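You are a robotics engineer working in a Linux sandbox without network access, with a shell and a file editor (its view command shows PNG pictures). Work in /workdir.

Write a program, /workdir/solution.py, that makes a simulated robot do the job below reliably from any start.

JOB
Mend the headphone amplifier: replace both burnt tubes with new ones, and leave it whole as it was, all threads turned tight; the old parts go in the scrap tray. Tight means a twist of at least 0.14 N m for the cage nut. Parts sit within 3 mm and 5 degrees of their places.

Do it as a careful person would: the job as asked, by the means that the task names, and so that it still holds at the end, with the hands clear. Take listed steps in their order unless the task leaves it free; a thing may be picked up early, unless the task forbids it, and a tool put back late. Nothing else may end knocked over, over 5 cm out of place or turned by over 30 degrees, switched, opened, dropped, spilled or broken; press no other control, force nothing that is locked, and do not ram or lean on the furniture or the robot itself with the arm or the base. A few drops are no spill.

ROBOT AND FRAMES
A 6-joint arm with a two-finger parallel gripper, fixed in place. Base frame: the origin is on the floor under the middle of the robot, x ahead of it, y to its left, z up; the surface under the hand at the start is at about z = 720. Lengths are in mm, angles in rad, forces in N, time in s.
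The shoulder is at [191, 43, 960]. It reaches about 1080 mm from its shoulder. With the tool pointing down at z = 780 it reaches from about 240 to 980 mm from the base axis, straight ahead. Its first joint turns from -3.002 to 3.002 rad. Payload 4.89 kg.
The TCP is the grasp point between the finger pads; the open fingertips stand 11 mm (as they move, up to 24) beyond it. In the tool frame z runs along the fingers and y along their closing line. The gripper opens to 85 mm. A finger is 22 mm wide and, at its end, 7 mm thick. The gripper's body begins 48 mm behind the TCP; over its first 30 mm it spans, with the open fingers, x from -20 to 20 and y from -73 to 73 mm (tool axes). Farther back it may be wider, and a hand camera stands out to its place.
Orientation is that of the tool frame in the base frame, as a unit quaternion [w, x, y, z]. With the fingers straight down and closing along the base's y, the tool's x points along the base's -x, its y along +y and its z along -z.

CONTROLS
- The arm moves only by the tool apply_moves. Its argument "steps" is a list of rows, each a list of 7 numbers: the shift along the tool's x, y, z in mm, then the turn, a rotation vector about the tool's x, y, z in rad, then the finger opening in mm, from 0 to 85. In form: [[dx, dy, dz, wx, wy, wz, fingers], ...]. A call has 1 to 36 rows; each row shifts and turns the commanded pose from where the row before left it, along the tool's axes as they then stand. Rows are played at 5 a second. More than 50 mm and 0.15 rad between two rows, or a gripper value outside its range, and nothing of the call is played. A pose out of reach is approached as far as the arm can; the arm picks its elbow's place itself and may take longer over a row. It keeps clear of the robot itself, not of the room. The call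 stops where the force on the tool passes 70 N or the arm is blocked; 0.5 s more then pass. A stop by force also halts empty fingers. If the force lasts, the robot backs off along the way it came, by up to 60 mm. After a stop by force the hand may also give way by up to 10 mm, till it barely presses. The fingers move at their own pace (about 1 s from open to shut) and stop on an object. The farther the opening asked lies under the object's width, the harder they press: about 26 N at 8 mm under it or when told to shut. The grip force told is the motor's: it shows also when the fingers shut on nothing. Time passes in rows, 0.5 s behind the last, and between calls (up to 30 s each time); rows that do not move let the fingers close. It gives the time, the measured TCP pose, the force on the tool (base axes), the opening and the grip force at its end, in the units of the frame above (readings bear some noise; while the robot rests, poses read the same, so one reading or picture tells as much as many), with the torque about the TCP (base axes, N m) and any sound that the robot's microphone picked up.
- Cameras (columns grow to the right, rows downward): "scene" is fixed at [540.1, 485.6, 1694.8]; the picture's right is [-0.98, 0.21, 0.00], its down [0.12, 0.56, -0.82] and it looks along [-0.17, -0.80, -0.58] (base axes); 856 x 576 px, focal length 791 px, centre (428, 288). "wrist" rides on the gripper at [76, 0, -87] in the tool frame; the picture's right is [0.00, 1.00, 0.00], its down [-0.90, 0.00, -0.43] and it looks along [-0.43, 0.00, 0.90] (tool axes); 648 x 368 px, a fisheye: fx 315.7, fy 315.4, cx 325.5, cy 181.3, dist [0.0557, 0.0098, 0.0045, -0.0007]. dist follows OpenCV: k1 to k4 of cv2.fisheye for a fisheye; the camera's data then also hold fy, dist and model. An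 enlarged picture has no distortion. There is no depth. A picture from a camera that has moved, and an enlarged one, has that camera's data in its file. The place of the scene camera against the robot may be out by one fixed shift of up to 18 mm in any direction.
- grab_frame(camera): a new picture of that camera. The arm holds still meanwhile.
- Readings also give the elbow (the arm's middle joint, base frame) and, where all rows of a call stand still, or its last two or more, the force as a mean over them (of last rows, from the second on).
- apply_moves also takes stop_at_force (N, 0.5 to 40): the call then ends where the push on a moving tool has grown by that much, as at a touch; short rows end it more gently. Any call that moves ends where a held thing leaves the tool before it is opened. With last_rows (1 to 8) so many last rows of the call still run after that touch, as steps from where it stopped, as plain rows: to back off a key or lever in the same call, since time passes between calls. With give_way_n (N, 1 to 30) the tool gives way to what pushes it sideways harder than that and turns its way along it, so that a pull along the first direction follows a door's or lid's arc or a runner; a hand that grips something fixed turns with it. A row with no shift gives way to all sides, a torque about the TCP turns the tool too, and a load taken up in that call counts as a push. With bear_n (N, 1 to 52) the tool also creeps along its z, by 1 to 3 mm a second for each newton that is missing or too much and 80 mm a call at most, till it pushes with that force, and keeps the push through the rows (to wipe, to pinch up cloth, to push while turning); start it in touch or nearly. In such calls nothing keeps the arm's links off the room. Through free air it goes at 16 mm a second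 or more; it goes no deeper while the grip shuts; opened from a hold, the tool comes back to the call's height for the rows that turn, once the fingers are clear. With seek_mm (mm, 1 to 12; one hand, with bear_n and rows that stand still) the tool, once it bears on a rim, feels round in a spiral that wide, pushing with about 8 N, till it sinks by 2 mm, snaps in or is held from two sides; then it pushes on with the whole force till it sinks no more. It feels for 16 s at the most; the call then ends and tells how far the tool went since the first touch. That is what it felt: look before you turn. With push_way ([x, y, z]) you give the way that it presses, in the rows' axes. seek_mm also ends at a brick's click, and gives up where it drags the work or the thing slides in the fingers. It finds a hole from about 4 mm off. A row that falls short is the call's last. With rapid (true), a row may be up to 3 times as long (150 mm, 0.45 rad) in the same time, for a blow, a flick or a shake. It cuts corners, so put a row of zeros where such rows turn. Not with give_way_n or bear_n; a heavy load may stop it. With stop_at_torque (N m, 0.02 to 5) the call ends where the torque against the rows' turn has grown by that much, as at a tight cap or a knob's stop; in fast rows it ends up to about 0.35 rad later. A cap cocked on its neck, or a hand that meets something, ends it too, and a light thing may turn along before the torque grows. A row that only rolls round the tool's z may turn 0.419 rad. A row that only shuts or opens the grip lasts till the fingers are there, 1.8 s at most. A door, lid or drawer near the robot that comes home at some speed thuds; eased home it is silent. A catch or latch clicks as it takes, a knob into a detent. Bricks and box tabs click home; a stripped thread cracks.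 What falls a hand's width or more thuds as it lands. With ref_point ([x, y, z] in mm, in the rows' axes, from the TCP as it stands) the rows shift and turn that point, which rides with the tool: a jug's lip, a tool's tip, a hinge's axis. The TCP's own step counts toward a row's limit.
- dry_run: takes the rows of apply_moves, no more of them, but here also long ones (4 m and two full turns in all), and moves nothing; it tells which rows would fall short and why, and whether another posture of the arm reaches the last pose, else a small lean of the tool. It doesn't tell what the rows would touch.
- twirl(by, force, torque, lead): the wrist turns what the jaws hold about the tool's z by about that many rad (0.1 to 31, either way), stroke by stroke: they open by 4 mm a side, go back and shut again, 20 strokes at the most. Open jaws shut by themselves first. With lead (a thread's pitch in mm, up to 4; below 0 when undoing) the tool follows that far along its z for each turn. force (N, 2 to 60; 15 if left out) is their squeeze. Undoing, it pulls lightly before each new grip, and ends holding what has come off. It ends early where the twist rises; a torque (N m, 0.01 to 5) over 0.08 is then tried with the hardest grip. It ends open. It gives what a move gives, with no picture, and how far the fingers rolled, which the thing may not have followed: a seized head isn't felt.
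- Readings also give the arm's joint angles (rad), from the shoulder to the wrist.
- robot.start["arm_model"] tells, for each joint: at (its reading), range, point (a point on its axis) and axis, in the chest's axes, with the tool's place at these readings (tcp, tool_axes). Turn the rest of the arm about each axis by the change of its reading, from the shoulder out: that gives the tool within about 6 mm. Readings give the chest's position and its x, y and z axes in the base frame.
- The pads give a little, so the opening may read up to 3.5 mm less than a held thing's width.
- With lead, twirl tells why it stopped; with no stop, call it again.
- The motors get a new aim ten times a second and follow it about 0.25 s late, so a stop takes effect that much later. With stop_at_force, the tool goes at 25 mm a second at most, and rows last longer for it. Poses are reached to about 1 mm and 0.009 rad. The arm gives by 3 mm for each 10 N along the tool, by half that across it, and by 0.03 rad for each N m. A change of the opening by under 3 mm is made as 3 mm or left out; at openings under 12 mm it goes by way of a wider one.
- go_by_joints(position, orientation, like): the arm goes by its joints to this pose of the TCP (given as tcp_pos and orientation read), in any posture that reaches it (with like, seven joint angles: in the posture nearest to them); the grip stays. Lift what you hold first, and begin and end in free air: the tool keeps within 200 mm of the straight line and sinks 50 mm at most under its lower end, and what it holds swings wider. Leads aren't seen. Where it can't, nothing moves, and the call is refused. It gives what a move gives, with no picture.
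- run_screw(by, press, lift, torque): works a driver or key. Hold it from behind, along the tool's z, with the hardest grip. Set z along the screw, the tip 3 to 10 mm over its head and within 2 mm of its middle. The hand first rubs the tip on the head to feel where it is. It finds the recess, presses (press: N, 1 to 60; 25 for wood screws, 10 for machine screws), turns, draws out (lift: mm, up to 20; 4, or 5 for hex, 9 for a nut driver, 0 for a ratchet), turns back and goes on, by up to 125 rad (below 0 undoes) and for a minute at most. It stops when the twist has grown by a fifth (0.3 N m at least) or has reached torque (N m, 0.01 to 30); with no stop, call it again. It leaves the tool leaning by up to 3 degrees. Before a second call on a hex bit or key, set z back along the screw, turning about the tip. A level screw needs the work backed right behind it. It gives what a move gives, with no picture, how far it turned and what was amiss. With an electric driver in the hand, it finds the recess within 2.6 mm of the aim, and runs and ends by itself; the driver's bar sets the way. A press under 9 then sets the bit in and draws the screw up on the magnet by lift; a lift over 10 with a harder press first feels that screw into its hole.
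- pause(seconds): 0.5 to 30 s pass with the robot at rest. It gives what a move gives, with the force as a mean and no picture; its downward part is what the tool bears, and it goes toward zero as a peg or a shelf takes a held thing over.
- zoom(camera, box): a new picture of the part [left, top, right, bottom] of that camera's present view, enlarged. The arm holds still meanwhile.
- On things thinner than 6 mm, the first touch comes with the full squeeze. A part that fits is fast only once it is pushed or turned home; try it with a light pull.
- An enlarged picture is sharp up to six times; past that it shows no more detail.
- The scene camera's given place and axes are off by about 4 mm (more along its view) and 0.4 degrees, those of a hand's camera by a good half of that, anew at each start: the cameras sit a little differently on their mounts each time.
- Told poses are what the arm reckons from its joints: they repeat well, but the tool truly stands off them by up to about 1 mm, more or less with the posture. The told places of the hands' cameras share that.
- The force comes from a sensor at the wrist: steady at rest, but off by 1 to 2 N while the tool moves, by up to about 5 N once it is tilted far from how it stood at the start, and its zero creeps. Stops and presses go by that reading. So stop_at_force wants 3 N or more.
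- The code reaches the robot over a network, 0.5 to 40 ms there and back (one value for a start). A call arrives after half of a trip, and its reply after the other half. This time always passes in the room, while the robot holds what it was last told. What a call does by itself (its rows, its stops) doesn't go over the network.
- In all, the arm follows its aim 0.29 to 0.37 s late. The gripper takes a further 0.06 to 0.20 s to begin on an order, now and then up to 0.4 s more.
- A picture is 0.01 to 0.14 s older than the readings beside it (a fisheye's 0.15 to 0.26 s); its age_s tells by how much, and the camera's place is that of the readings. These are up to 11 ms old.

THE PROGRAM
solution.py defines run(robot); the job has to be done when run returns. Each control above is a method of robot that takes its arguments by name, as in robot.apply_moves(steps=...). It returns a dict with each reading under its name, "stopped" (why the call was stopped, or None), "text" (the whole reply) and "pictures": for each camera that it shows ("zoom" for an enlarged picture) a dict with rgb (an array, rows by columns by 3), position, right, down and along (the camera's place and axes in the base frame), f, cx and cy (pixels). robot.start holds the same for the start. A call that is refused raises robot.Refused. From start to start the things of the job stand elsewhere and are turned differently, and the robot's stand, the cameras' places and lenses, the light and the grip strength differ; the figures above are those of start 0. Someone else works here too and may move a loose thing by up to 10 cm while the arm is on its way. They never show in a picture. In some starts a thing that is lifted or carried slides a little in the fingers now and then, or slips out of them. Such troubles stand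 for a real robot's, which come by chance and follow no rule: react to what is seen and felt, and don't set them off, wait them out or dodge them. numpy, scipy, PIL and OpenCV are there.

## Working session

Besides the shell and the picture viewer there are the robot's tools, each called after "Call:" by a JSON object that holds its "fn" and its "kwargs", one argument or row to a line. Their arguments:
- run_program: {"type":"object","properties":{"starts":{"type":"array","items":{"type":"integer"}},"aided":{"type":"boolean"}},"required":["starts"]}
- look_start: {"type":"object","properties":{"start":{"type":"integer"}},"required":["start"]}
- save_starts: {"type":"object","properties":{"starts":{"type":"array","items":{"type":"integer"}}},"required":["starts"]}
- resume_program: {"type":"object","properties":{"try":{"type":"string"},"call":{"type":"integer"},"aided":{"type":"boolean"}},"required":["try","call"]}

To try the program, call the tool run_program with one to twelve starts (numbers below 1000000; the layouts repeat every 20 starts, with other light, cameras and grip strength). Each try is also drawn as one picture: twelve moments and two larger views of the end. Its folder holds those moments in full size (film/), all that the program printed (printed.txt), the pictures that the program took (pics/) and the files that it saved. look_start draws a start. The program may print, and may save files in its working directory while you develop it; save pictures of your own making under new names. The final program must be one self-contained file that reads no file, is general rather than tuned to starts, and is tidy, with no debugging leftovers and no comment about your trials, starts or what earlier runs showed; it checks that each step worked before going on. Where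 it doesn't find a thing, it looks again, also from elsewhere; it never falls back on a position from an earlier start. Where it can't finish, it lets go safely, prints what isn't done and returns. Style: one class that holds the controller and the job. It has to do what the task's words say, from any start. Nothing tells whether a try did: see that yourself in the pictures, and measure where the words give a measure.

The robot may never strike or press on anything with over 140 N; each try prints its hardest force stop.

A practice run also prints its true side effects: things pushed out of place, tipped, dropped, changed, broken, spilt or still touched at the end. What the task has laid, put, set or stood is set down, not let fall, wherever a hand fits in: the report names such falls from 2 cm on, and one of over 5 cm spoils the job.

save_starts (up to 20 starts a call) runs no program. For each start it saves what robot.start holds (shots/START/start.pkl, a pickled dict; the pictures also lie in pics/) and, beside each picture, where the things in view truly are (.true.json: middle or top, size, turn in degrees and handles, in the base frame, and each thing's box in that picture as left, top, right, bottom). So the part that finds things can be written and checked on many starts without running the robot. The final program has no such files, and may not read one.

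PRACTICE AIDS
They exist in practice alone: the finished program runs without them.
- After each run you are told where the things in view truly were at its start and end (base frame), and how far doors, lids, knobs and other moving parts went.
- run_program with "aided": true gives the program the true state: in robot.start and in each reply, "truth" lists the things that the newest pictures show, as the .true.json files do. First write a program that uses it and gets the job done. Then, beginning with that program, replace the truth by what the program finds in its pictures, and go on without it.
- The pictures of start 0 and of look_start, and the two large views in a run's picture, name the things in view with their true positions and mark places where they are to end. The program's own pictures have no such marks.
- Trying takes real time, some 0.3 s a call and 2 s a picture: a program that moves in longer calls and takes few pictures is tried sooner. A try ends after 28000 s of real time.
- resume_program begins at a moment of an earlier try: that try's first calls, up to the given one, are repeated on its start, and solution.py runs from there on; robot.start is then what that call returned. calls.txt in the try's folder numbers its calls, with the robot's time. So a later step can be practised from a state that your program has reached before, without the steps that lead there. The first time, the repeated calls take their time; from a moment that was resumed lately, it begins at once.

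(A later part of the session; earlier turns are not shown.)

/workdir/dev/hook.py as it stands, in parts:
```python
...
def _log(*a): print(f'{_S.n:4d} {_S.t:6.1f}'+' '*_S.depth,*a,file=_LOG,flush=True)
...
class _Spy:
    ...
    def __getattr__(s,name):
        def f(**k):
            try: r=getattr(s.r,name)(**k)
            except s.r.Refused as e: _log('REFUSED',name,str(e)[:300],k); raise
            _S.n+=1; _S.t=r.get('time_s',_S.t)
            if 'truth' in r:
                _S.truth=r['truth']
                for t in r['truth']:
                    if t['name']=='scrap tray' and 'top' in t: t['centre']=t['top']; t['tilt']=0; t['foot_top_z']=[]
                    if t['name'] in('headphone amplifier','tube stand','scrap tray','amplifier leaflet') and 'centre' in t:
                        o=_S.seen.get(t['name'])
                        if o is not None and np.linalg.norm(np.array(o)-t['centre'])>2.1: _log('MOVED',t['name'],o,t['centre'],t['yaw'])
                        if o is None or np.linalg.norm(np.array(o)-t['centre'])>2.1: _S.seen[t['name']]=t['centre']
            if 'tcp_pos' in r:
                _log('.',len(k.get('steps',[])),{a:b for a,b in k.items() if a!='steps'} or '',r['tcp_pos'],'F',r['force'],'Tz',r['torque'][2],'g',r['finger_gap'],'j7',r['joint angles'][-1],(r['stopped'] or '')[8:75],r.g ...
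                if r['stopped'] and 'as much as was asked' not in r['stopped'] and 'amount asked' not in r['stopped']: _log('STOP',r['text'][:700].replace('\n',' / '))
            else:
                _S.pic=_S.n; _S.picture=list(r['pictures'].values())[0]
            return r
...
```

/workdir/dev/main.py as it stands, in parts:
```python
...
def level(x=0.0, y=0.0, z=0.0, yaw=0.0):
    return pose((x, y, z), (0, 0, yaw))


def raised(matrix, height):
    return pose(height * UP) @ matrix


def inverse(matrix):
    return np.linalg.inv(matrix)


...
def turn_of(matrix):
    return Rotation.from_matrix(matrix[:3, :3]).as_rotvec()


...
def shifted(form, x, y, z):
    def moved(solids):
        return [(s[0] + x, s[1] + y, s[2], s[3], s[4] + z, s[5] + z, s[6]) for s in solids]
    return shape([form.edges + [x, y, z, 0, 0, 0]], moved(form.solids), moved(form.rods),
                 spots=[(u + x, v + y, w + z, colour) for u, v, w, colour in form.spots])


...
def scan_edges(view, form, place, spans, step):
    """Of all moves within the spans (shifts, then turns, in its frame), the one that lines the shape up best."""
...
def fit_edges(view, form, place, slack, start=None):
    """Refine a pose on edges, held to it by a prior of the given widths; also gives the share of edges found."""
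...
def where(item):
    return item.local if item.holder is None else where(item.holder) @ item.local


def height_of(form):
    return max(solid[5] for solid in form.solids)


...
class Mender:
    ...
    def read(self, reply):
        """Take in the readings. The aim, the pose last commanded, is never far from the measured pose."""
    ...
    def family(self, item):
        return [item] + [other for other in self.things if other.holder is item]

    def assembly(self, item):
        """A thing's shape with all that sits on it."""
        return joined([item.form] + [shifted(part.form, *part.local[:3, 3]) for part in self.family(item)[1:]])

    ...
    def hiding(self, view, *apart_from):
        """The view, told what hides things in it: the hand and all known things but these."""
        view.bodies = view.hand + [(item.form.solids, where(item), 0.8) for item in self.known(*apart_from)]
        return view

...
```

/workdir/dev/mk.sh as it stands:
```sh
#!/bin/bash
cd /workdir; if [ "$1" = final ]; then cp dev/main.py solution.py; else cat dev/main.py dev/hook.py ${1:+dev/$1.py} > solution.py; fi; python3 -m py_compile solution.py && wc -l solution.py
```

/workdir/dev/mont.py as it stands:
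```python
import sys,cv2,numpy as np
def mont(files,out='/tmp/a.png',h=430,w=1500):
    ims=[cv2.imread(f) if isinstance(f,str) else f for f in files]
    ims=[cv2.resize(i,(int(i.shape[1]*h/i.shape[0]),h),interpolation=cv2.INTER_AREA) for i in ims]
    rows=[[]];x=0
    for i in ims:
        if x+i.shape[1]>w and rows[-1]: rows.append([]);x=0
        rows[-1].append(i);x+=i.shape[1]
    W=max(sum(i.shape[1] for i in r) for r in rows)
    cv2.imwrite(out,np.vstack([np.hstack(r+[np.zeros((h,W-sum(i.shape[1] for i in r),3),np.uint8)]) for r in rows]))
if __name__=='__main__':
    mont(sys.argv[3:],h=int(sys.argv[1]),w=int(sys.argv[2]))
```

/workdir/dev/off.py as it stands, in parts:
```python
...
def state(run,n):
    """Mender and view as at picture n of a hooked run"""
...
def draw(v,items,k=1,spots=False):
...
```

View /workdir/runs/009_start0/film.png

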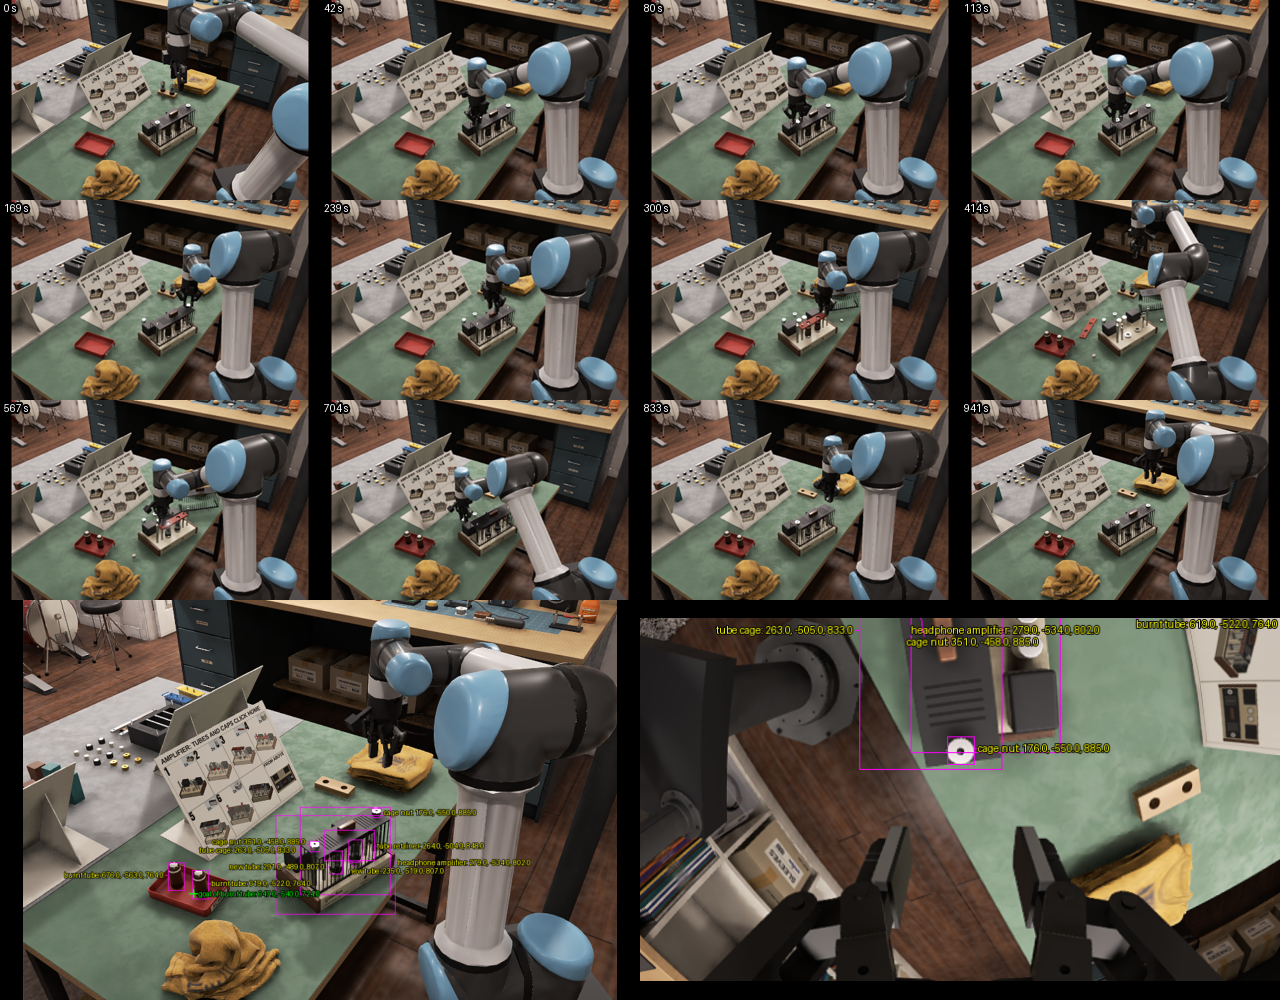

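```bash
cd /workdir && python3 - <<'E'
h=open('dev/hook.py').read()
h=h.replace("""                    if t['name']=='scrap tray' and 'top' in t: t['centre']=t['top']; t['tilt']=0; t['foot_top_z']=[]
""","""                    if t['name']=='scrap tray' and 'top' in t: t['centre']=t['top'][:2]+[734.]; t['tilt']=0; t['foot_top_z']=[]
""")
h=h.replace("_log('STOP',r['text'][:700].replace('\\n',' / '))","_log('STOP',r['stopped'],'|',r['text'][-200:].replace('\\n',' / '))")
open('dev/hook.py','w').write(h)
E
sed -i '/MOVED scrap tray/d' runs/009_*/log.txt
cat > dev/sum.sh <<'E'
#!/bin/bash
# summary of hooked runs: dev/sum.sh 009
for d in /workdir/runs/$1*; do echo "== $(basename $d) $(grep -c . $d/log.txt) lines; $(grep END $d/log.txt | cut -c1-30); $(head -c 150 $d/printed.txt)"; grep -E "MISHAP|MOVED|REFUSED|Traceback|lower_onto False|check_hold False|press_home False|confirm False" $d/log.txt | tr -s ' ' | cut -c1-110 | head -${2:-8}; done
E
chmod +x dev/sum.sh; dev/sum.sh 009
```

```text
== 009_start0 957 lines;  486  941.1 END real 1595.7496; 
 194 433.4 < check_hold False
 201 441.8 < lower_onto False
 248 518.3 < check_hold False
 254 524.9 < check_hold False
 254 524.9 < lower_onto False
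 279 559.8 < check_hold False
 286 568.5 < lower_onto False
 309 602.4 < check_hold False
== 009_start10 312 lines;  134  289.0 END real 426.39244; Stopped: the cage was not found. Not done: take off the cage, take off a cap, take off a cap, take off the retainer, scrap a burnt tube, scrap a burnt
 101 239.8 MISHAP the cage slipped out of the fingers
 105 243.3 < confirm False
 107 247.1 < confirm False
 109 249.6 < confirm False
 109 249.6 < confirm False
 111 253.2 < confirm False
 111 253.2 < confirm False
 111 253.2 MISHAP the cage was not found
== 009_start13 763 lines;  353  637.4 END real 1015.4705; Stopped: the amplifier is not where it should be. Not done: tighten a cage nut, tighten a cage nut.
 290 552.2 < confirm False
 330 611.0 MISHAP the amplifier is not where it should be
 335 615.1 MISHAP the amplifier is not where it should be
 340 619.1 MISHAP the amplifier is not where it should be
 345 623.2 MISHAP the amplifier is not where it should be
== 009_start2 1009 lines;  513  938.1 END real 1602.7710; 
 267 523.5 < check_hold False
 287 552.9 < check_hold False
 336 620.0 < check_hold False
 390 744.4 < lower_onto False
 400 756.9 < lower_onto False
 410 767.7 < lower_onto False
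 419 777.8 < lower_onto False
 429 788.6 < lower_onto False
```

```bash
cd /workdir && awk '$1>=291 && $1<=331' runs/009_start13/log.txt | tr -s ' ' | cut -c1-150 | grep -v "> confirm\|< confirm" | head -80
```

```text
 291 555.5 . 13 [170.7, -550.1, 1130.0] F [-0.2, 0.5, 0.5] Tz 0.0 g 36.3 j7 -0.243 
 292 555.5 > search cage 
 292 555.5 fit v292 n406 q0.83 (169.1 -550.6 720.0 y-150.0 t0.0) d [ 1.4 0.03 -0. ] [ 0. 0. -0.05] col 0.87
 292 555.5 < search True
 293 559.7 . 16 [169.7, -551.0, 907.3] F [0.1, 0.0, 1.0] Tz 0.0 g 36.3 j7 1.002 
 294 559.7 fit v294 n323 q0.98 (170.6 -551.0 720.0 y-150.1 t0.0) d [-1.12 1.07 0. ] [ 0. -0. -0.03] col 0.57
 294 559.7 > settle (170.6 -551.0 883.3 y-150.1 t0.0)
 295 561.4 . 5 [171.1, -551.2, 883.8] F [0.1, -0.1, 1.2] Tz 0.01 g 36.3 j7 1.004 
 296 562.2 . 1 [171.1, -551.3, 883.8] F [0.2, 0.2, 1.0] Tz -0.01 g 36.3 j7 1.007 
 297 563.0 . 1 [170.1, -551.3, 883.8] F [0.2, 0.1, 0.8] Tz 0.01 g 36.3 j7 1.005 
 298 563.8 . 1 [171.0, -550.1, 883.7] F [0.5, 0.2, 1.2] Tz 0.0 g 36.3 j7 1.007 
 298 563.8 < miss [0.36 0.91 0.44]
 299 565.8 . 7 {'stop_at_force': 6} [171.2, -550.3, 856.6] F [0.4, 0.3, 1.1] Tz 0.0 g 36.3 j7 1.007 
 299 565.8 > shut_on cage (0.0 0.0 136.0 y-0.0 t0.0)
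 300 567.1 . 1 [171.2, -550.4, 856.6] F [0.6, -0.1, 1.4] Tz -0.03 g 14.1 j7 1.007 
 300 567.1 T tube cage [170.0, -552.0, 786.0] -150.0 0 [720.0, 852.0]
 301 568.5 . 4 {'stop_at_force': 30} [171.2, -549.9, 871.2] F [0.3, 0.4, -2.2] Tz -0.02 g 14.1 j7 1.007 
 301 568.5 > mount_part
 302 572.9 . 19 [453.2, -375.1, 1040.2] F [-0.1, 0.1, -1.4] Tz -0.01 g 14.1 j7 1.899 
 302 572.9 > find amplifier
 303 572.9 fit v303 n72 q0.63 (452.4 -375.6 720.0 y-167.2 t0.0) d [ 0.3 1.29 -0. ] [ 0. 0. -0.05] col 1.00
 303 572.9 > aim_at cage (0.0 0.0 47.0 y-0.0 t0.0)
 304 572.9 > check_hold 
 304 572.9 fit v304 n198 q0.98 (452.8 -375.1 1009.2 y-166.8 t0.5) d [-0.38 0.92 -0.01] [-0.01 -0.5 0. ] col 0.59
 304 572.9 < check_hold True
 304 572.9 hold (-0.8 0.9 136.6 y0.1 t0.5)
 304 572.9 T tube retainer [452.0, -374.0, 848.0] -167.0 0 [844.0, 852.0] est (452.0 -375.4 903.6 y-166.8 t0.5)
 304 572.9 T tube cage [452.0, -375.0, 970.0] -167.0 0 [904.0, 1036.0] est (452.0 -375.4 903.6 y-166.8 t0.5)
 304 572.9 fit v304 n36 q1.00 (453.1 -375.8 720.0 y-167.2 t0.0) d [-0.57 0.26 0. ] [-0. -0. -0.02] col 1.00
 304 572.9 > settle (453.2 -375.8 1039.6 y-167.1 t0.5)
 305 574.5 . 3 [453.1, -375.1, 1040.3] F [0.1, 0.0, -1.3] Tz 0.01 g 14.1 j7 1.904 
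 306 575.3 . 1 [453.4, -375.9, 1040.7] F [0.1, 0.0, -1.1] Tz 0.0 g 14.1 j7 1.904 
 306 575.3 < miss [ 0.18 -0.11 1.1 ]
 307 580.1 . 21 {'stop_at_force': 8} [453.9, -375.8, 939.8] F [0.4, 0.2, -1.4] Tz 0.02 g 14.1 j7 1.904 
 308 581.2 . 3 [452.9, -375.1, 939.2] F [0.5, 0.1, -1.4] Tz 0.01 g 14.1 j7 1.902 
 308 581.2 > aim_at cage (0.0 0.0 47.0 y-0.0 t0.0)
 309 581.2 > check_hold 
 309 581.2 fit v309 n197 q0.96 (452.4 -375.1 908.3 y-167.2 t0.3) d [0.43 0.1 0.08] [-0.04 0.04 0.16] col 0.44
 309 581.2 < check_hold True
 309 581.2 hold (-1.1 0.9 136.5 y-0.1 t0.4)
 309 581.2 T tube retainer [452.0, -374.0, 848.0] -167.0 0 [844.0, 852.0] est (452.6 -374.5 802.7 y-167.2 t0.3)
 309 581.2 T tube cage [452.0, -375.0, 869.0] -167.0 1 [801.0, 936.0] est (452.6 -374.5 802.7 y-167.2 t0.3)
 309 581.2 fit v309 n154 q0.80 (451.8 -375.2 720.0 y-167.3 t0.0) d [ 1.12 -0.84 -0. ] [-0. 0. -0.08] col 0.95
 309 581.2 > settle (452.4 -375.0 927.5 y-167.3 t0.4)
 310 582.9 . 4 [452.2, -373.8, 927.5] F [0.2, -0.1, -1.5] Tz -0.01 g 14.1 j7 1.904 
 311 583.6 . 1 [452.2, -374.9, 927.8] F [0.2, -0.1, -1.7] Tz 0.01 g 14.1 j7 1.902 
 311 583.6 < miss [-0.16 0.11 0.28]
 311 583.6 > lower_onto cage (0.0 0.0 47.0 y-0.0 t0.0)
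 312 585.9 . 15 {'stop_at_force': 4} [452.8, -376.2, 914.8] F [0.2, 0.0, -1.6] Tz -0.01 g 14.1 j7 1.904 in row 9: the force on the tool changed by as 
 313 588.4 . 8 {'stop_at_force': 8} [452.7, -375.3, 903.6] F [0.2, 0.0, -1.5] Tz 0.0 g 14.1 j7 1.908 in row 8: the force on the tool changed by as muc
 313 588.4 > let_go amplifier (451.8 -375.2 767.0 y-167.3 t0.0)
 314 589.5 . 1 [452.7, -375.4, 903.6] F [-0.1, 0.0, 1.2] Tz 0.0 g 36.3 j7 1.908 
 315 591.1 . 5 [452.6, -375.1, 959.3] F [-0.3, 0.2, 0.8] Tz 0.02 g 36.3 j7 1.908 
 315 591.1 T tube retainer [452.0, -374.0, 848.0] -167.0 0 [844.0, 852.0]
 315 591.1 T tube cage [452.0, -377.0, 833.0] -167.0 2 [766.0, 901.0]
 315 591.1 < lower_onto True
 315 591.1 > pick cage nut
 315 591.1 > reach_for cage nut
 316 594.2 . 12 [570.7, -209.9, 942.6] F [-0.1, 0.2, 1.2] Tz 0.02 g 32.3 j7 1.199 
 316 594.2 > find cage nut
 317 594.2 fit v317 n81 q0.84 (570.3 -209.6 720.0 y120.0 t0.0) d [ 0.59 -0.58 0. ] [-0. -0. 0.] col 0.99
 318 596.5 . 8 [570.5, -209.7, 790.2] F [0.2, 0.0, 1.5] Tz 0.0 g 32.3 j7 1.203 
 319 596.5 fit v319 n95 q0.91 (570.8 -209.4 720.0 y120.0 t0.0) d [-0.14 -0.56 -0. ] [-0. -0. 0.] col 0.88
 319 596.5 > settle (570.8 -209.4 766.7 y-105.0 t0.0)
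 320 598.2 . 5 [571.1, -209.1, 767.1] F [0.0, -0.1, 1.2] Tz 0.02 g 32.3 j7 1.204 
 321 599.0 . 1 [571.1, -210.2, 767.1] F [-0.2, -0.1, 0.8] Tz 0.01 g 32.3 j7 1.203 
 322 599.8 . 1 [570.0, -209.2, 767.1] F [-0.2, 0.2, 1.6] Tz -0.02 g 32.3 j7 1.19 
 323 600.6 . 1 [571.1, -209.2, 767.1] F [0.2, 0.2, 1.3] Tz -0.02 g 32.3 j7 1.192 
 323 600.6 < miss [0.29 0.23 0.41]
 324 602.4 . 6 {'stop_at_force': 6} [571.2, -209.3, 746.3] F [0.2, -0.1, 1.5] Tz 0.03 g 32.3 j7 1.192 
 324 602.4 > shut_on cage nut (0.0 0.0 26.0 y135.0 t0.0)
 325 603.5 . 1 [571.2, -209.3, 746.4] F [0.4, 0.0, 1.7] Tz 0.02 g 22.1 j7 1.192 
 325 603.5 T cage nut [571.0, -210.0, 728.0] 28.0 0 [720.0, 735.0]
 326 604.9 . 4 {'stop_at_force': 30} [571.1, -209.3, 761.3] F [-0.1, 0.2, 0.3] Tz 0.0 g 22.1 j7 1.192 
 326 604.9 > mount_part
 327 609.4 . 19 [548.3, -353.2, 944.1] F [0.0, 0.6, 0.7] Tz -0.01 g 22.1 j7 2.063 
 327 609.4 > find amplifier
 328 609.4 fit v328 n317 q0.75 (451.8 -375.2 720.0 y-167.6 t0.0) d [-0.04 0.08 -0. ] [-0. -0. -0.29] col 0.67
 329 611.0 . 4 [548.5, -353.5, 940.5] F [-0.3, -0.3, 0.9] Tz 0.01 g 22.1 j7 2.068 
 329 611.0 > aim_at cage nut (-99.0 0.0 157.0 y0.0 t0.0)
```

```bash
cd /workdir && cat > dev/lg.sh <<'E'
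#!/bin/bash
# dev/lg.sh RUN FROM TO : compact log
awk -v a=$2 -v b=$3 '$1>=a && $1<=b' /workdir/runs/$1/log.txt | tr -s ' ' | grep -v "> confirm\|< confirm\|> check_hold\|> settle\|> find\|> aim_at" | sed -E "s/^ ?([0-9]+) [0-9.]+ /\1 /; s/in row ([0-9]+): the force on the tool chan.{0,30}/STOP\1/; s/'stop_at_force'/f/; s/, /,/g; s/ j7 [-0-9.]+//" | cut -c1-130 | head -${4:-70}
E
chmod +x dev/lg.sh; dev/lg.sh 009_start0 191 212
```

```text
191 . 21 [291.4,-491.2,964.5] F [0.1,-0.2,-0.6] Tz -0.01 g 28.9 
192 fit v192 n473 q0.89 (263.3 -505.1 720.0 y-152.2 t0.0) d [-0.1 0.07 0. ] [-0. 0. -0.11] col 0.96
193 . 6 [291.6,-490.9,878.7] F [-0.1,-0.1,-0.6] Tz 0.0 g 28.9 
194 fit v194 n120 q0.35 (292.1 -490.5 875.1 y27.6 t0.9) d [ 0.01 -0.01 -1.75] [ 0.05 -0.85 0. ] 
194 < check_hold False
194 hold (-0.6 0.0 62.5 y0.0 t0.2)
194 T new tube [291.0,-492.0,856.0] -62.0 0 [816.0,896.0] est (292.2 -490.5 816.2 y27.6 t0.1)
194 fit v194 n102 q0.92 (263.4 -504.8 720.0 y-152.0 t0.0) d [-0.2 -0.26 -0. ] [ 0. -0. 0.19] col 0.96
194 fit v194 n54 q0.94 (263.4 -504.8 720.0 y-152.0 t0.0) d [ 0.02 -0.03 -0. ] [ 0. -0. 0.] 
195 . 5 [291.6,-491.0,852.9] F [-0.2,0.0,-0.1] Tz 0.01 g 28.9 
196 . 1 [290.9,-489.8,852.8] F [-0.2,0.0,-0.2] Tz 0.0 g 28.9 
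197 . 1 [290.9,-489.8,852.8] F [-0.1,-0.3,-0.6] Tz 0.0 g 28.9 
198 . 1 [290.5,-490.8,852.9] F [-0.1,-0.1,-0.6] Tz 0.0 g 28.9 
198 < miss [-0.61 -0.63 -0.6 ]
198 > lower_onto new tube (-32.0 -0.0 47.0 y180.0 t0.0)
199 . 14 {f: 4} [290.8,-490.7,839.4] F [-0.1,-0.2,0.5] Tz 0.01 g 28.9 STOP10 
200 . 7 {f: 8} [290.8,-490.9,839.4] F [0.0,-0.5,0.0] Tz 0.0 g 28.9 STOP4h 
201 fit v201 n129 q0.68 (291.7 -491.3 835.6 y28.2 t0.2) d [-0.08 -0.89 -1.98] [-0.11 0.08 0. ] 
201 < check_hold True
201 hold (-0.4 -1.0 64.5 y0.0 t0.3)
201 T new tube [290.0,-491.0,817.0] -62.0 0 [777.0,857.0] est (291.7 -491.4 774.9 y28.2 t0.2)
201 < lower_onto False
202 . 5 {f: 20} [290.8,-491.1,856.4] F [-0.1,-0.1,-0.8] Tz -0.03 g 28.9 
203 . 5 [290.7,-489.5,882.3] F [-0.1,-0.1,-0.8] Tz -0.03 g 28.9 
204 fit v204 n129 q0.87 (291.5 -490.8 879.4 y28.2 t0.2) d [-0.53 -0.8 0.92] [ 0.12 -0.27 0. ] 
204 < check_hold True
204 hold (-0.2 -1.7 63.6 y0.0 t0.2)
204 T new tube [290.0,-490.0,860.0] -62.0 0 [820.0,900.0] est (291.6 -490.7 818.7 y28.2 t0.2)
204 fit v204 n103 q0.94 (263.5 -505.1 720.0 y-151.8 t0.0) d [ 0.06 0.31 -0. ] [ 0. -0. 0.12] col 0.97
204 fit v204 n54 q0.98 (263.4 -505.0 720.0 y-151.8 t0.0) d [ 0.01 -0.03 -0. ] [ 0. -0. 0.] 
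205 . 5 [291.2,-488.9,855.4] F [0.3,-0.1,-0.2] Tz 0.0 g 28.9 
206 . 1 [291.2,-489.0,855.4] F [0.2,0.0,-0.4] Tz 0.0 g 28.9 
207 . 1 [290.4,-488.4,855.5] F [0.1,0.0,-0.4] Tz 0.0 g 28.9 
208 . 1 [290.4,-488.5,855.4] F [0.2,0.2,-0.3] Tz 0.0 g 28.9 
208 < miss [-0.49 0.11 0.84]
208 > lower_onto new tube (-32.0 -0.0 47.0 y180.0 t0.0)
209 . 15 {f: 4} [291.3,-488.4,831.0] F [0.8,-0.2,0.9] Tz 0.0 g 28.9 STOP15 
209 > press_home new tube
210 . 12 {f: 24} [291.8,-488.2,829.9] F [0.5,0.1,1.4] Tz 0.02 g 28.9 STOP9h snap
210 < press_home True
210 > let_go amplifier (291.6 -489.9 767.0 y-151.8 t0.0)
211 . 1 [290.8,-488.8,829.8] F [0.0,0.0,0.0] Tz 0.0 g 44.5 
212 . 6 [290.9,-488.2,903.5] F [0.2,0.1,-0.3] Tz -0.03 g 44.5 
212 T new tube [291.0,-489.0,807.0] -62.0 0 [767.0,847.0]
212 < lower_onto True
212 > pick new tube
212 > reach_for new tube
```

```bash
cd /workdir && cat > /tmp/v1.py <<'E'
import sys; sys.path.insert(0,'/workdir/dev')
from off import *
ims=[]
for a in sys.argv[1:]:
    run,n=a.split(':'); m,v=state(run,int(n))
    if m.held:
        v.bodies=v.hand; im=draw(v,[(m.held.form,where(m.held))]); v.rgb=im[:,:,::-1]
    m.hiding(v,*m.family(m.amplifier)); ims.append(draw(v,[(m.assembly(m.amplifier),m.amplifier.local)]))
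mont(ims,h=520,w=1560)
E
python3 /tmp/v1.py 009_start0:194 009_start0:248 009_start13:330
```

```text
(no output)
```

View /tmp/a.png

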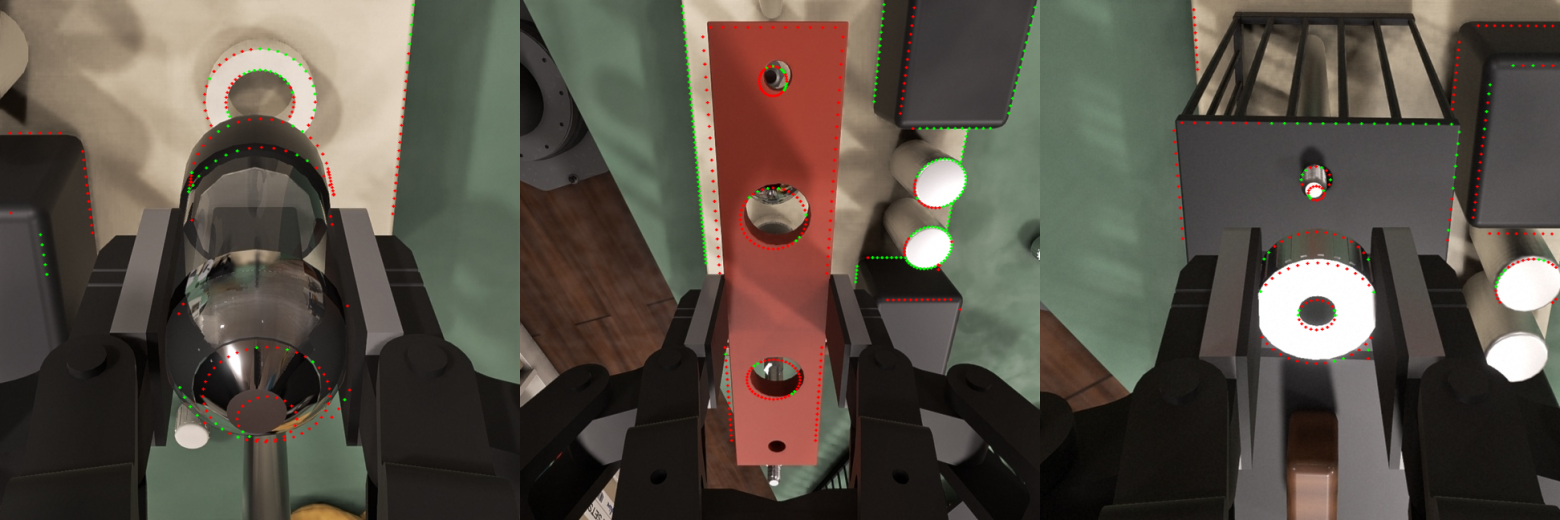

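```bash
cd /workdir && grep -h "STOP" runs/009_start10/log.txt | head -1 | cut -c150-700; grep -rho "stopped in row [0-9]*: the force[^/]*" runs/00[47]*/log.txt runs/00[47]*/printed.txt | head -1 | cut -c1-300
cat > /tmp/t13.py <<'E'
import sys,re; sys.path.insert(0,'/workdir/dev')
from off import *
for f in sorted(glob.glob('/workdir/runs/009*/log.txt')):
    run=f.split('/')[-2]
    ns=[int(l.split()[0]) for l in open(f) if '> check_hold' in l]
    for n in ns:
        m,v=state(run,n); p=m.held; v.bodies=v.hand
        middle=height_of(p.form)*.8; form,place=shifted(p.form,0,0,-middle),where(p)@level(z=middle)
        t0=time.time()
        start=scan_edges(v,form,raised(place,-3.5),[2.1,2.1,7,0,0,0],.7)
        P,q=fit_edges(v,form,place,[1.5,1.5,5,.01,.02,.01*(p.turns<3)],start)
        L=inverse(m.tool)@P@level(z=-middle)
        print(run[9:],n,p.name[-5:],'q%.2f'%q,L[:3,3],np.degrees(turn_of(inverse(place)@P)),end=' | ' if ns.index(n)%2==0 else '\n')
    print()
E
python3 /tmp/t13.py | tr -s ' '
```

```text
-0.01, 0.0, 0.01] / finger_gap: 0.0 / gripper_force: 22.9 / joint angles: [0.742, 0.564, 0.0, 1.321, 1.883, 1.569, -1.688] / elbow: [222.9, 159.0, 1318.9] / joints allow a turn about the tool's z of: [4.712, -1.222] / chest position: [-0.0, -0.0, 960.0] / chest axes: [[1.0, 0.0, 0.0], [0.0, 1.0, 0.0], [0.0, 0.0, 1.0]] / stopped in row 14: the held thing left the tool; the commanded pose is now the measured one
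stopped in row 7: the force on the tool changed by as much as was asked; the commanded pose now lies on the ro {'stopped in row 7': "the force on the tool changed by as much as was asked; the commanded pose now lies on the row's line, as far along as the tool got"}
0 194 tube q0.89 [ 0.13 -1.24 62.78] [ 0.13 -0.25 0. ] | 0 201 tube q0.84 [ 0.05 -1.11 63.28] [ 0.13 -0.12 0. ]
0 204 tube q0.89 [-0.11 -1.68 63.33] [ 0.15 -0.39 0. ] | 0 226 tube q0.75 [15.11 1.08 61.09] [ 0.22 0.16 -0. ]
0 248 ainer q0.93 [ 0.82 1.27 25.48] [ 0.03 -0.05 0.06] | 0 254 ainer q0.92 [ 0.66 1.36 25.43] [-0.05 -0.05 -0.05]
0 257 ainer q0.91 [ 0.36 1.34 25.48] [ 0.11 -0.11 0.02] | 0 279 cap q0.75 [-0.63 1.55 26.48] [-0.07 0.04 0. ]
0 286 cap q0.66 [-0.18 1.8 25.81] [-0.01 -0.19 0. ] | 0 289 cap q0.71 [-0.24 1.63 26.07] [-0.11 -0.04 -0. ]
0 309 cap q0.74 [-0.24 1.55 26.82] [-0.02 -0.25 0. ] | 0 316 cap q0.80 [-0.13 1.68 26.84] [-0.02 0.42 0. ]
0 319 cap q0.69 [-0.27 1.5 27.21] [-0.03 -0.36 -0. ] | 0 323 cap q0.79 [-0.01 1.61 26.82] [ 0.01 -0.18 0. ]
0 326 cap q0.68 [-0.23 1.56 26.77] [-0.06 -0.16 -0. ] | 0 333 cap q0.84 [ 0.07 1.82 26.34] [-0.03 -0.19 -0. ]
0 336 cap q0.77 [-0.44 1.71 26.86] [-0.01 0.23 0. ] | 0 360 cage q0.92 [ -0.37 0.98 136.22] [ 0.01 -0.2 0.03]
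0 367 cage q0.92 [ -0.31 0.69 136.71] [-0.09 0.03 0.09] | 0 386 e nut q0.90 [-0.1 1.15 28.09] [ 0.1 -0.18 0. ]
0 391 e nut q0.87 [-0.4 1.4 27.67] [ 0.12 -0.1 0. ] | 0 442 e nut q0.92 [-1.13 1.1 26.46] [ 0.06 -0.27 0. ]


13 197 tube q0.90 [-1.43 0.17 63.35] [-0.04 -0.15 -0. ] | 13 216 tube q0.90 [-0.28 0.14 64. ] [-0.23 -0.61 -0. ]
13 237 ainer q0.94 [-0.11 0.25 26.05] [-0.06 -0.28 -0.05] | 13 257 cap q0.63 [-0.41 0.2 27.65] [-0.08 -0.46 -0. ]
13 280 cap q0.65 [ 0.21 0.66 26.66] [-0. -0.21 0. ] | 13 304 cage q0.98 [ -0.72 0.78 136.56] [-0.14 -0.48 0.05]
13 309 cage q0.96 [ -1.14 0.78 136.53] [-0.13 0.03 0.16] | 13 330 e nut q0.97 [-0.21 0.08 27.22] [ 0.05 -0.25 0. ]
13 335 e nut q0.96 [-0.25 0.42 27.23] [ 0.05 -0.06 0. ] | 13 340 e nut q0.97 [-0.54 0.36 27.26] [ 0.05 -0.06 0. ]
13 345 e nut q0.97 [-0.61 0.62 27.56] [ 0.05 -0.03 0. ] | 
2 208 tube q0.86 [-1.65 0.84 64.2 ] [-0.53 -0.41 -0. ] | 2 232 tube q0.75 [-17.39 -1. 61.66] [0.02 0.04 0. ]
2 250 ainer q0.92 [ 0.26 -0.94 26.84] [0.13 0.32 0.38] | 2 267 cap q0.72 [-0.94 -1.19 25.94] [-0.01 -0.12 0. ]
2 287 cap q0.73 [ 0.19 -1.19 26.85] [ 0. -0.08 0. ] | 2 309 cage q0.93 [ -1.11 -1.15 137. ] [0.11 0.35 0.03]
2 316 cage q0.96 [ -1.3 -1.37 137.38] [ 0.15 0.36 -0.11] | 2 336 e nut q0.92 [-1.31 -1.2 27.73] [-0.08 -0.2 -0. ]
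2 380 e nut q0.88 [ 0.04 1.02 27.46] [ 0.01 -0.38 0. ] | 2 393 e nut q0.76 [-1.61 0.92 23.43] [-0. 0.27 0. ]
2 400 e nut q0.68 [-0.74 0.84 22.08] [-0.01 0.2 0. ] | 2 403 e nut q0.74 [-0.46 1.17 22.27] [-0.02 -0.03 0. ]
2 410 e nut q0.69 [-0.31 1.14 22.28] [-0.01 -0.1 0. ] | 2 413 e nut q0.69 [-0.39 1.06 22.15] [ 0. -0.27 0. ]
2 419 e nut q0.68 [-0.4 0.89 22.24] [ 0.01 -0.18 0. ] | 2 422 e nut q0.73 [-0.46 1.07 22.52] [-0.02 -0.21 -0. ]
2 429 e nut q0.71 [-0.81 1.07 22.19] [ 0.01 -0.23 0. ] | 2 432 e nut q0.71 [-0.71 0.78 22.16] [ 0.01 -0.21 0. ]
2 437 e nut q0.71 [-0.56 0.88 22.01] [ 0.01 -0.18 0. ] | 2 440 e nut q0.73 [-0.74 0.58 22.42] [ 0. -0.33 0. ]
2 447 e nut q0.77 [-1.09 0.72 22.55] [ 0.01 -0.36 0. ] | 2 450 e nut q0.74 [-1.1 1.1 22.62] [-0.03 -0.09 -0. ]
2 455 e nut q0.73 [-0.87 0.67 22.63] [-0. -0.18 0. ] | 2 458 e nut q0.75 [-1.07 0.87 22.83] [-0. -0.2 0. ]
2 462 e nut q0.73 [-1.06 1.06 22.73] [-0.03 -0.2 -0. ] | 2 465 e nut q0.76 [-1.28 0.62 22.89] [ 0.01 -0.25 0. ]
2 472 e nut q0.75 [-1.32 1.05 22.9 ] [ 0.01 -0.23 0. ] | 2 475 e nut q0.76 [-1.31 0.79 23.39] [ 0.01 -0.32 0. ]
2 482 e nut q0.90 [-3.13 0.92 25.33] [-0. 0.27 0. ] | 
```

```bash
cd /workdir && dev/lg.sh 009_start2 379 404 | grep -v "T tube\|T burnt"; echo ...; dev/lg.sh 009_start2 466 500 | grep -v "T tube\|T burnt"
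```

```text
379 . 4 [651.6,440.2,939.9] F [-0.1,-1.1,0.2] Tz 0.01 g 21.6 
380 fit v380 n66 q0.97 (652.5 440.7 924.6 y-72.9 t0.1) d [ 0.09 0.91 -1.28] [-0.01 -0.24 -0. ] col 0.67
380 < check_hold True
380 hold (0.2 0.9 27.3 y-0.5 t0.1)
380 T cage nut [652.0,441.0,921.0] -20.0 0 [914.0,929.0] est (652.5 440.7 912.6 y-72.9 t0.1)
380 fit v380 n156 q0.69 (623.6 535.4 720.0 y-73.1 t0.0) d [ 0.23 0.53 -0. ] [-0. 0. 0.01] col 0.81
381 . 4 [651.5,439.7,928.4] F [0.5,-0.4,1.3] Tz 0.02 g 21.6 
382 . 1 [652.0,440.5,928.4] F [0.8,0.3,0.4] Tz 0.01 g 21.6 
383 . 1 [651.5,439.6,928.3] F [0.2,-0.6,0.1] Tz 0.0 g 21.6 
384 . 1 [651.2,441.0,928.5] F [0.2,-0.3,0.3] Tz 0.01 g 21.6 
384 < miss [-0.38 0.82 0.22]
384 > lower_onto cage nut (99.0 0.0 157.0 y0.0 t0.0)
385 . 15 {f: 4} [651.1,441.0,909.8] F [-0.1,-0.1,1.1] Tz 0.01 g 20.4 STOP13 
385 > screw_on cage nut (652.4 440.7 877.0 y-73.1 t0.0)
386 . 1 {f: 10} [651.0,441.1,911.7] F [0.5,-0.6,-0.1] Tz -0.01 g 20.4 
387 . 12 [651.2,440.6,911.1] F [0.7,-0.6,0.2] Tz 0.0 g 20.4 
388 . 6 {f: 3} [651.7,440.7,909.7] F [0.1,-0.7,0.9] Tz 0.02 g 20.4 STOP5h 
389 . 20 {'bear_n': 4} [651.7,441.1,909.6] F [-0.5,0.8,4.6] Tz 0.0 g 20.4 
390 . 5 {f: 3.5} [651.4,441.0,912.7] F [0.4,0.0,-0.1] Tz 0.0 g 20.4 
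390 < lower_onto False
391 . 4 {f: 20} [651.5,441.0,927.5] F [0.3,-0.6,0.0] Tz -0.01 g 20.4 
392 . 13 [651.5,439.8,939.9] F [0.0,-1.6,0.7] Tz 0.0 g 20.4 
393 fit v393 n59 q0.64 (652.5 440.0 930.3 y-73.0 t1.2) d [0.32 0.09 5.71] [-0. 1.07 0. ] col 0.76
393 < check_hold True
393 hold (0.1 1.0 21.6 y-0.5 t1.0)
393 T cage nut [653.0,436.0,922.0] -4.0 2 [914.0,930.0] est (652.4 440.3 918.3 y-73.0 t1.2)
393 fit v393 n165 q0.76 (623.7 535.6 720.0 y-73.2 t0.0) d [-0.19 0.16 -0. ] [ 0. -0. -0.13] col 0.84
394 . 5 [651.2,440.4,922.2] F [0.6,-0.4,0.4] Tz 0.01 g 20.4 
395 . 1 [651.2,440.4,922.3] F [0.7,-0.3,0.2] Tz 0.02 g 20.4 
396 . 1 [651.4,441.5,922.5] F [0.6,-0.8,0.0] Tz 0.02 g 20.4 
397 . 1 [651.0,440.3,922.3] F [0.2,-0.9,0.3] Tz 0.01 g 20.4 
397 < miss [-0.24 -0.5 -0.27]
397 > lower_onto cage nut (99.0 0.0 157.0 y0.0 t0.0)
398 . 14 {f: 4} [651.3,440.4,909.6] F [0.6,-0.5,1.1] Tz 0.01 g 20.4 STOP9h 
399 . 8 {f: 8} [651.3,440.4,909.6] F [0.9,-1.0,1.4] Tz 0.01 g 20.4 STOP4h 
400 fit v400 n59 q0.62 (652.3 440.3 900.4 y-73.0 t0.8) d [ 0.15 -0.1 0.39] [0. 0.53 0. ] col 0.68
400 < check_hold True
400 hold (0.1 0.9 21.2 y-0.5 t1.5)
400 T cage nut [652.0,436.0,892.0] -4.0 3 [884.0,900.0] est (652.3 440.5 888.4 y-73.0 t0.8)
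400 < lower_onto False
401 . 4 {f: 20} [651.3,440.4,922.7] F [0.3,-0.3,-0.6] Tz 0.0 g 20.4 
402 . 4 [651.3,441.1,934.5] F [0.5,-1.2,0.0] Tz -0.01 g 20.4 
403 fit v403 n59 q0.63 (652.4 440.9 924.9 y-73.0 t0.1) d [ 0.04 -0.01 -0.48] [-0. 0.16 0. ] col 0.75
403 < check_hold True
403 hold (0.1 0.9 21.7 y-0.5 t1.7)
403 T cage nut [653.0,437.0,917.0] -4.0 3 [909.0,925.0] est (652.4 440.9 912.9 y-73.0 t0.1)
403 fit v403 n148 q0.70 (623.9 535.7 720.0 y-73.2 t0.0) d [-0.01 0.27 -0. ] [-0. -0. 0.03] col 0.78
404 . 4 [652.8,440.6,923.3] F [0.6,-0.7,-0.1] Tz 0.01 g 20.4 
...
466 . 4 [652.3,443.7,923.5] F [0.4,-0.7,0.9] Tz 0.02 g 20.4 
467 . 1 [653.4,443.2,923.1] F [-0.3,-0.8,0.2] Tz 0.01 g 20.4 
468 . 1 [653.3,443.3,923.2] F [-0.2,-0.7,0.1] Tz 0.0 g 20.4 
469 . 1 [652.1,443.0,924.0] F [0.7,-0.6,0.8] Tz 0.01 g 20.4 
469 < miss [-0.71 -0.24 0.62]
469 > lower_onto cage nut (99.0 0.0 157.0 y0.0 t0.0)
470 . 15 {f: 4} [651.9,443.1,909.5] F [0.1,-1.0,1.2] Tz 0.02 g 20.4 STOP10 
471 . 8 {f: 8} [652.2,443.1,909.5] F [0.1,-0.7,1.3] Tz 0.01 g 20.4 STOP4h 
472 fit v472 n59 q0.68 (653.3 442.0 899.1 y-73.0 t0.2) d [ 0.08 0.1 -0.05] [-0. -0.01 0. ] col 0.78
472 < check_hold True
472 hold (-0.9 0.8 22.4 y-0.5 t1.1)
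472 T cage nut [654.0,439.0,892.0] -5.0 3 [884.0,900.0] est (653.3 442.0 887.1 y-73.0 t0.2)
472 < lower_onto False
473 . 4 {f: 20} [652.2,443.1,924.4] F [0.3,-0.9,0.1] Tz -0.01 g 20.4 
474 . 4 [651.3,441.7,935.8] F [0.8,-1.1,0.1] Tz 0.01 g 20.4 
475 fit v475 n59 q0.75 (652.5 440.6 924.8 y-73.0 t0.4) d [ 0.07 0.01 -0.62] [ 0. -0.15 0. ] col 0.91
475 < check_hold True
475 hold (-1.0 0.8 23.1 y-0.5 t0.9)
475 T cage nut [652.0,438.0,918.0] -5.0 3 [910.0,926.0] est (652.5 440.5 912.8 y-73.0 t0.4)
475 fit v475 n148 q0.67 (623.5 535.8 720.0 y-73.1 t0.0) d [-0.35 0.1 -0. ] [0. 0. 0.03] col 0.83
476 . 4 [651.0,444.0,924.8] F [0.1,-1.0,0.7] Tz 0.02 g 20.4 
477 . 1 [651.6,444.9,924.5] F [-0.2,-1.3,0.7] Tz 0.03 g 20.4 
478 . 1 [651.1,443.9,924.5] F [-0.2,-1.1,0.3] Tz 0.01 g 20.4 
479 . 1 [651.1,444.0,924.3] F [0.2,-0.7,0.3] Tz 0.01 g 20.4 
479 < miss [-0.06 -0.34 0.25]
479 > lower_onto cage nut (99.0 0.0 157.0 y0.0 t0.0)
480 . 15 {f: 4} [650.1,443.5,908.6] F [-1.1,-4.0,1.6] Tz 0.04 g 20.4 STOP10 
481 . 7 {f: 8} [650.1,443.5,908.6] F [-1.7,-4.2,2.1] Tz 0.03 g 20.4 STOP4h 
482 fit v482 n59 q0.77 (651.5 442.1 897.4 y-73.0 t1.6) d [ 0.38 0.12 -0.13] [-0. 1.55 0. ] col 0.83
482 < check_hold True
482 hold (-1.1 0.9 23.2 y-0.5 t2.5)
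482 T cage nut [651.0,440.0,891.0] -5.0 0 [883.0,898.0] est (651.4 442.4 885.4 y-73.0 t1.6)
482 > screw_on cage nut (652.4 441.1 877.0 y-73.1 t0.0)
483 . 1 {f: 10} [650.1,443.5,908.6] F [-3.3,-2.8,-1.8] Tz 0.02 g 20.4 
484 . 12 [653.7,441.7,910.0] F [5.8,-7.7,0.3] Tz 0.03 g 20.0 
485 . 6 {f: 3} [653.8,441.5,908.9] F [0.8,-1.8,0.2] Tz 0.01 g 20.0 STOP5h 
486 . 20 {'bear_n': 4} [654.0,441.9,907.2] F [0.0,-1.2,4.7] Tz 0.03 g 20.4 
487 . 5 {f: 3.5} [654.0,441.9,907.2] F [-0.3,-0.5,-0.3] Tz -0.01 g 20.4 STOP5h 
488 . 20 [653.9,440.9,907.5] F [0.9,-3.5,0.3] Tz 0.01 g 22.0 
489 . 15 {'stop_at_torque': 0.08} [651.7,439.7,906.4] F [-7.6,-8.8,2.2] Tz 0.02 g 20.4 
490 . 20 [654.0,440.9,906.2] F [0.9,-3.5,0.3] Tz 0.0 g 22.0 
491 . 15 {'stop_at_torque': 0.08} [651.9,439.9,904.7] F [-7.2,-7.1,1.5] Tz 0.03 g 20.4 
492 . 20 [654.3,440.9,905.5] F [0.9,-4.0,1.1] Tz 0.01 g 22.0 
493 . 15 {'stop_at_torque': 0.08} [651.6,439.7,904.1] F [-7.8,-8.3,3.6] Tz 0.02 g 20.4 
494 . 20 [654.0,440.8,904.1] F [0.2,-3.4,0.6] Tz 0.02 g 22.0 
495 . 15 {'stop_at_torque': 0.08} [651.6,440.0,902.8] F [-7.6,-7.9,1.7] Tz 0.01 g 20.4 
496 . 20 [654.3,441.1,903.2] F [0.1,-3.0,0.6] Tz 0.0 g 22.0 
497 . 15 {'stop_at_torque': 0.08} [651.5,439.9,902.0] F [-8.7,-10.0,2.2] Tz 0.02 g 20.4 
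498 . 20 [653.9,440.7,902.4] F [1.0,-3.8,0.3] Tz 0.01 g 22.0 
499 . 15 {'stop_at_torque': 0.08} [651.8,440.9,901.8] F [0.1,-0.2,0.5] Tz 0.03 g 20.4 in row 14: the torque grew by the amount ask
500 . 3 [651.9,441.0,901.8] F [0.2,-0.8,0.7] Tz 0.02 g 20.4 
```

```bash
cd /workdir && dev/lg.sh 009_start0 23 46 | grep -v "T tube\|T burnt" | cut -c1-100 | awk 'NR<9 || NR>22'; echo ...; dev/lg.sh 009_start0 397 428 | grep -v "T tube\|T burnt" | cut -c1-100; for s in 0 2 13; do grep -A1 "> shut_on" runs/009_start$s/log.txt | grep -o "shut_on [a-z ]*\| g [0-9.]*" | tr -d '\n' | sed 's/shut_on//g'; echo; done
```

```text
23 . 6 {f: 6} [351.0,-458.7,902.8] F [-0.1,0.1,0.6] Tz -0.01 g 31.9 
23 > unscrew cage nut
24 . 9 [351.2,-458.6,903.0] F [0.6,0.6,0.0] Tz 0.01 g 22.0 
25 . 15 [350.6,-458.4,903.8] F [-1.6,0.0,0.5] Tz -0.03 g 21.7 
26 . 6 {f: 4} [350.6,-458.4,903.8] F [-0.4,0.4,-0.4] Tz 0.0 g 21.7 STOP3h 
27 . 20 [350.8,-458.0,902.9] F [1.4,1.2,0.7] Tz -0.04 g 21.3 
28 . 15 [350.4,-457.5,903.8] F [-2.0,4.0,-0.9] Tz -0.02 g 20.5 
29 . 6 {f: 4} [350.4,-457.5,903.8] F [-0.2,1.0,0.2] Tz 0.01 g 20.5 STOP4h 
44 . 6 {f: 4} [350.5,-458.2,915.0] F [-0.3,0.2,-0.1] Tz -0.01 g 22.0 
44 > shut_on cage nut (0.3 -0.0 26.0 y-112.5 t0.2)
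45 . 1 [350.5,-458.1,914.9] F [-0.2,0.2,-0.1] Tz -0.01 g 22.0 
45 T cage nut [350.0,-458.0,897.0] 48.0 0 [890.0,905.0]
46 . 5 {f: 30} [350.7,-458.3,935.2] F [0.0,0.6,-0.3] Tz -0.01 g 22.0 
46 > park
...
397 . 20 {'bear_n': 4} [350.8,-457.3,907.6] F [0.2,0.6,2.7] Tz 0.03 g 20.5 
398 . 5 {f: 3.5} [350.8,-457.3,907.6] F [0.0,0.7,-0.8] Tz -0.02 g 20.5 STOP5h 
399 . 20 [350.8,-457.8,907.6] F [-0.3,-0.3,-0.1] Tz 0.01 g 22.0 
400 . 15 {'stop_at_torque': 0.08} [351.0,-457.7,906.8] F [-0.3,0.4,2.5] Tz 0.02 g 22.0 
401 . 20 [350.8,-457.7,905.7] F [-1.8,-0.1,0.1] Tz 0.02 g 20.5 
402 . 15 {'stop_at_torque': 0.08} [351.0,-457.6,904.5] F [-0.3,0.5,2.4] Tz 0.04 g 20.5 
403 . 20 [350.8,-457.9,904.6] F [-0.9,0.4,0.0] Tz 0.0 g 21.7 
404 . 15 {'stop_at_torque': 0.08} [350.9,-457.9,903.8] F [-0.1,0.9,2.7] Tz 0.01 g 21.7 
405 . 20 [350.7,-457.8,903.7] F [-1.6,-0.4,-0.1] Tz 0.01 g 20.5 
406 . 15 {'stop_at_torque': 0.08} [350.9,-457.5,902.7] F [0.5,0.3,0.0] Tz 0.02 g 20.5 
407 . 20 [350.8,-457.6,903.6] F [-1.8,0.1,0.0] Tz 0.0 g 22.0 
408 . 15 {'stop_at_torque': 0.08} [351.0,-457.3,902.7] F [0.2,0.4,2.5] Tz 0.02 g 22.0 
409 . 20 [350.9,-457.5,901.9] F [-0.5,0.3,0.4] Tz -0.01 g 20.5 
410 . 15 {'stop_at_torque': 0.08} [350.9,-457.4,901.5] F [2.0,-2.2,0.2] Tz -0.15 g 20.5 in row 10: t
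411 . 3 [350.9,-457.3,901.5] F [0.3,0.2,0.7] Tz 0.05 g 20.1 
412 . 3 [350.9,-457.4,901.5] F [0.7,-0.7,0.1] Tz 0.1 g 20.5 
413 . 3 [350.9,-457.4,901.5] F [0.9,-1.0,-0.1] Tz 0.21 g 20.5 
414 . 3 [350.9,-457.4,901.5] F [-0.1,0.7,1.3] Tz 0.21 g 20.5 
415 . 3 [350.9,-457.3,901.5] F [-0.8,2.5,5.8] Tz 0.24 g 20.9 
416 . 3 [350.9,-457.3,901.4] F [0.2,-0.3,-0.2] Tz 0.24 g 21.3 
417 . 3 [350.9,-457.3,901.4] F [0.2,0.1,-0.2] Tz 0.23 g 21.7 
418 . 3 [350.9,-457.2,901.4] F [-0.1,0.6,0.5] Tz 0.14 g 21.7 
419 . 3 [350.9,-457.2,901.4] F [0.6,-0.4,0.2] Tz 0.07 g 22.0 
420 . 3 [350.9,-457.2,901.4] F [0.3,0.2,2.9] Tz 0.07 g 21.7 
421 . 3 [350.9,-457.2,901.4] F [-0.1,0.3,0.5] Tz 0.01 g 21.7 
422 . 3 [350.9,-457.2,901.4] F [0.8,-0.9,-0.2] Tz -0.01 g 21.3 
423 . 3 [351.0,-457.2,901.5] F [0.5,0.1,-0.2] Tz -0.04 g 20.9 
424 . 3 [351.0,-457.1,901.5] F [0.6,0.0,1.1] Tz 0.1 g 20.5 
425 . 3 [351.1,-457.1,901.5] F [0.4,0.4,0.0] Tz 0.28 g 20.5 
425 > let_go amplifier (350.8 -458.0 877.0 y-152.0 t0.0)
426 . 1 [351.1,-457.1,901.5] F [0.0,0.2,-0.2] Tz 0.0 g 32.3 
427 . 5 [350.9,-456.8,951.3] F [0.6,-0.1,0.0] Tz -0.02 g 32.3 
427 T cage nut [351.0,-457.0,885.0] -107.0 0 [877.0,892.0]
427 < lower_onto True
427 > pick cage nut
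427 > reach_for cage nut
428 . 10 [310.2,-720.1,941.3] F [0.1,0.0,0.0] Tz -0.01 g 32.3 
 cage nut  g 22.0 cage nut  g 20.5 cage  g 14.1 cap  g 16.0 cap  g 16.0 retainer  g 33.8 burnt tube  g 28.9 burnt tube  g 28.9 new tube  g 28.9 new tube  g 28.9 retainer  g 33.8 cap  g 15.6 cap  g 15.6 cage  g 14.1 cage nut  g 21.3 cage nut  g 21.7
 cage nut  g 22.0 cage nut  g 20.4 cage  g 14.0 cap  g 16.0 cap  g 16.0 retainer  g 34.0 burnt tube  g 28.8 burnt tube  g 28.8 new tube  g 28.4 new tube  g 28.8 retainer  g 34.0 cap  g 15.6 cap  g 15.6 cage  g 14.0 cage nut  g 22.0 cage nut  g 21.6
 cage nut  g 22.1 cage nut  g 20.4 cage  g 14.1 cap  g 16.0 cap  g 16.0 retainer  g 34.0 burnt tube  g 28.8 burnt tube  g 28.8 new tube  g 28.8 new tube  g 28.8 retainer  g 34.0 cap  g 15.5 cap  g 15.5 cage  g 14.1 cage nut  g 22.1
```

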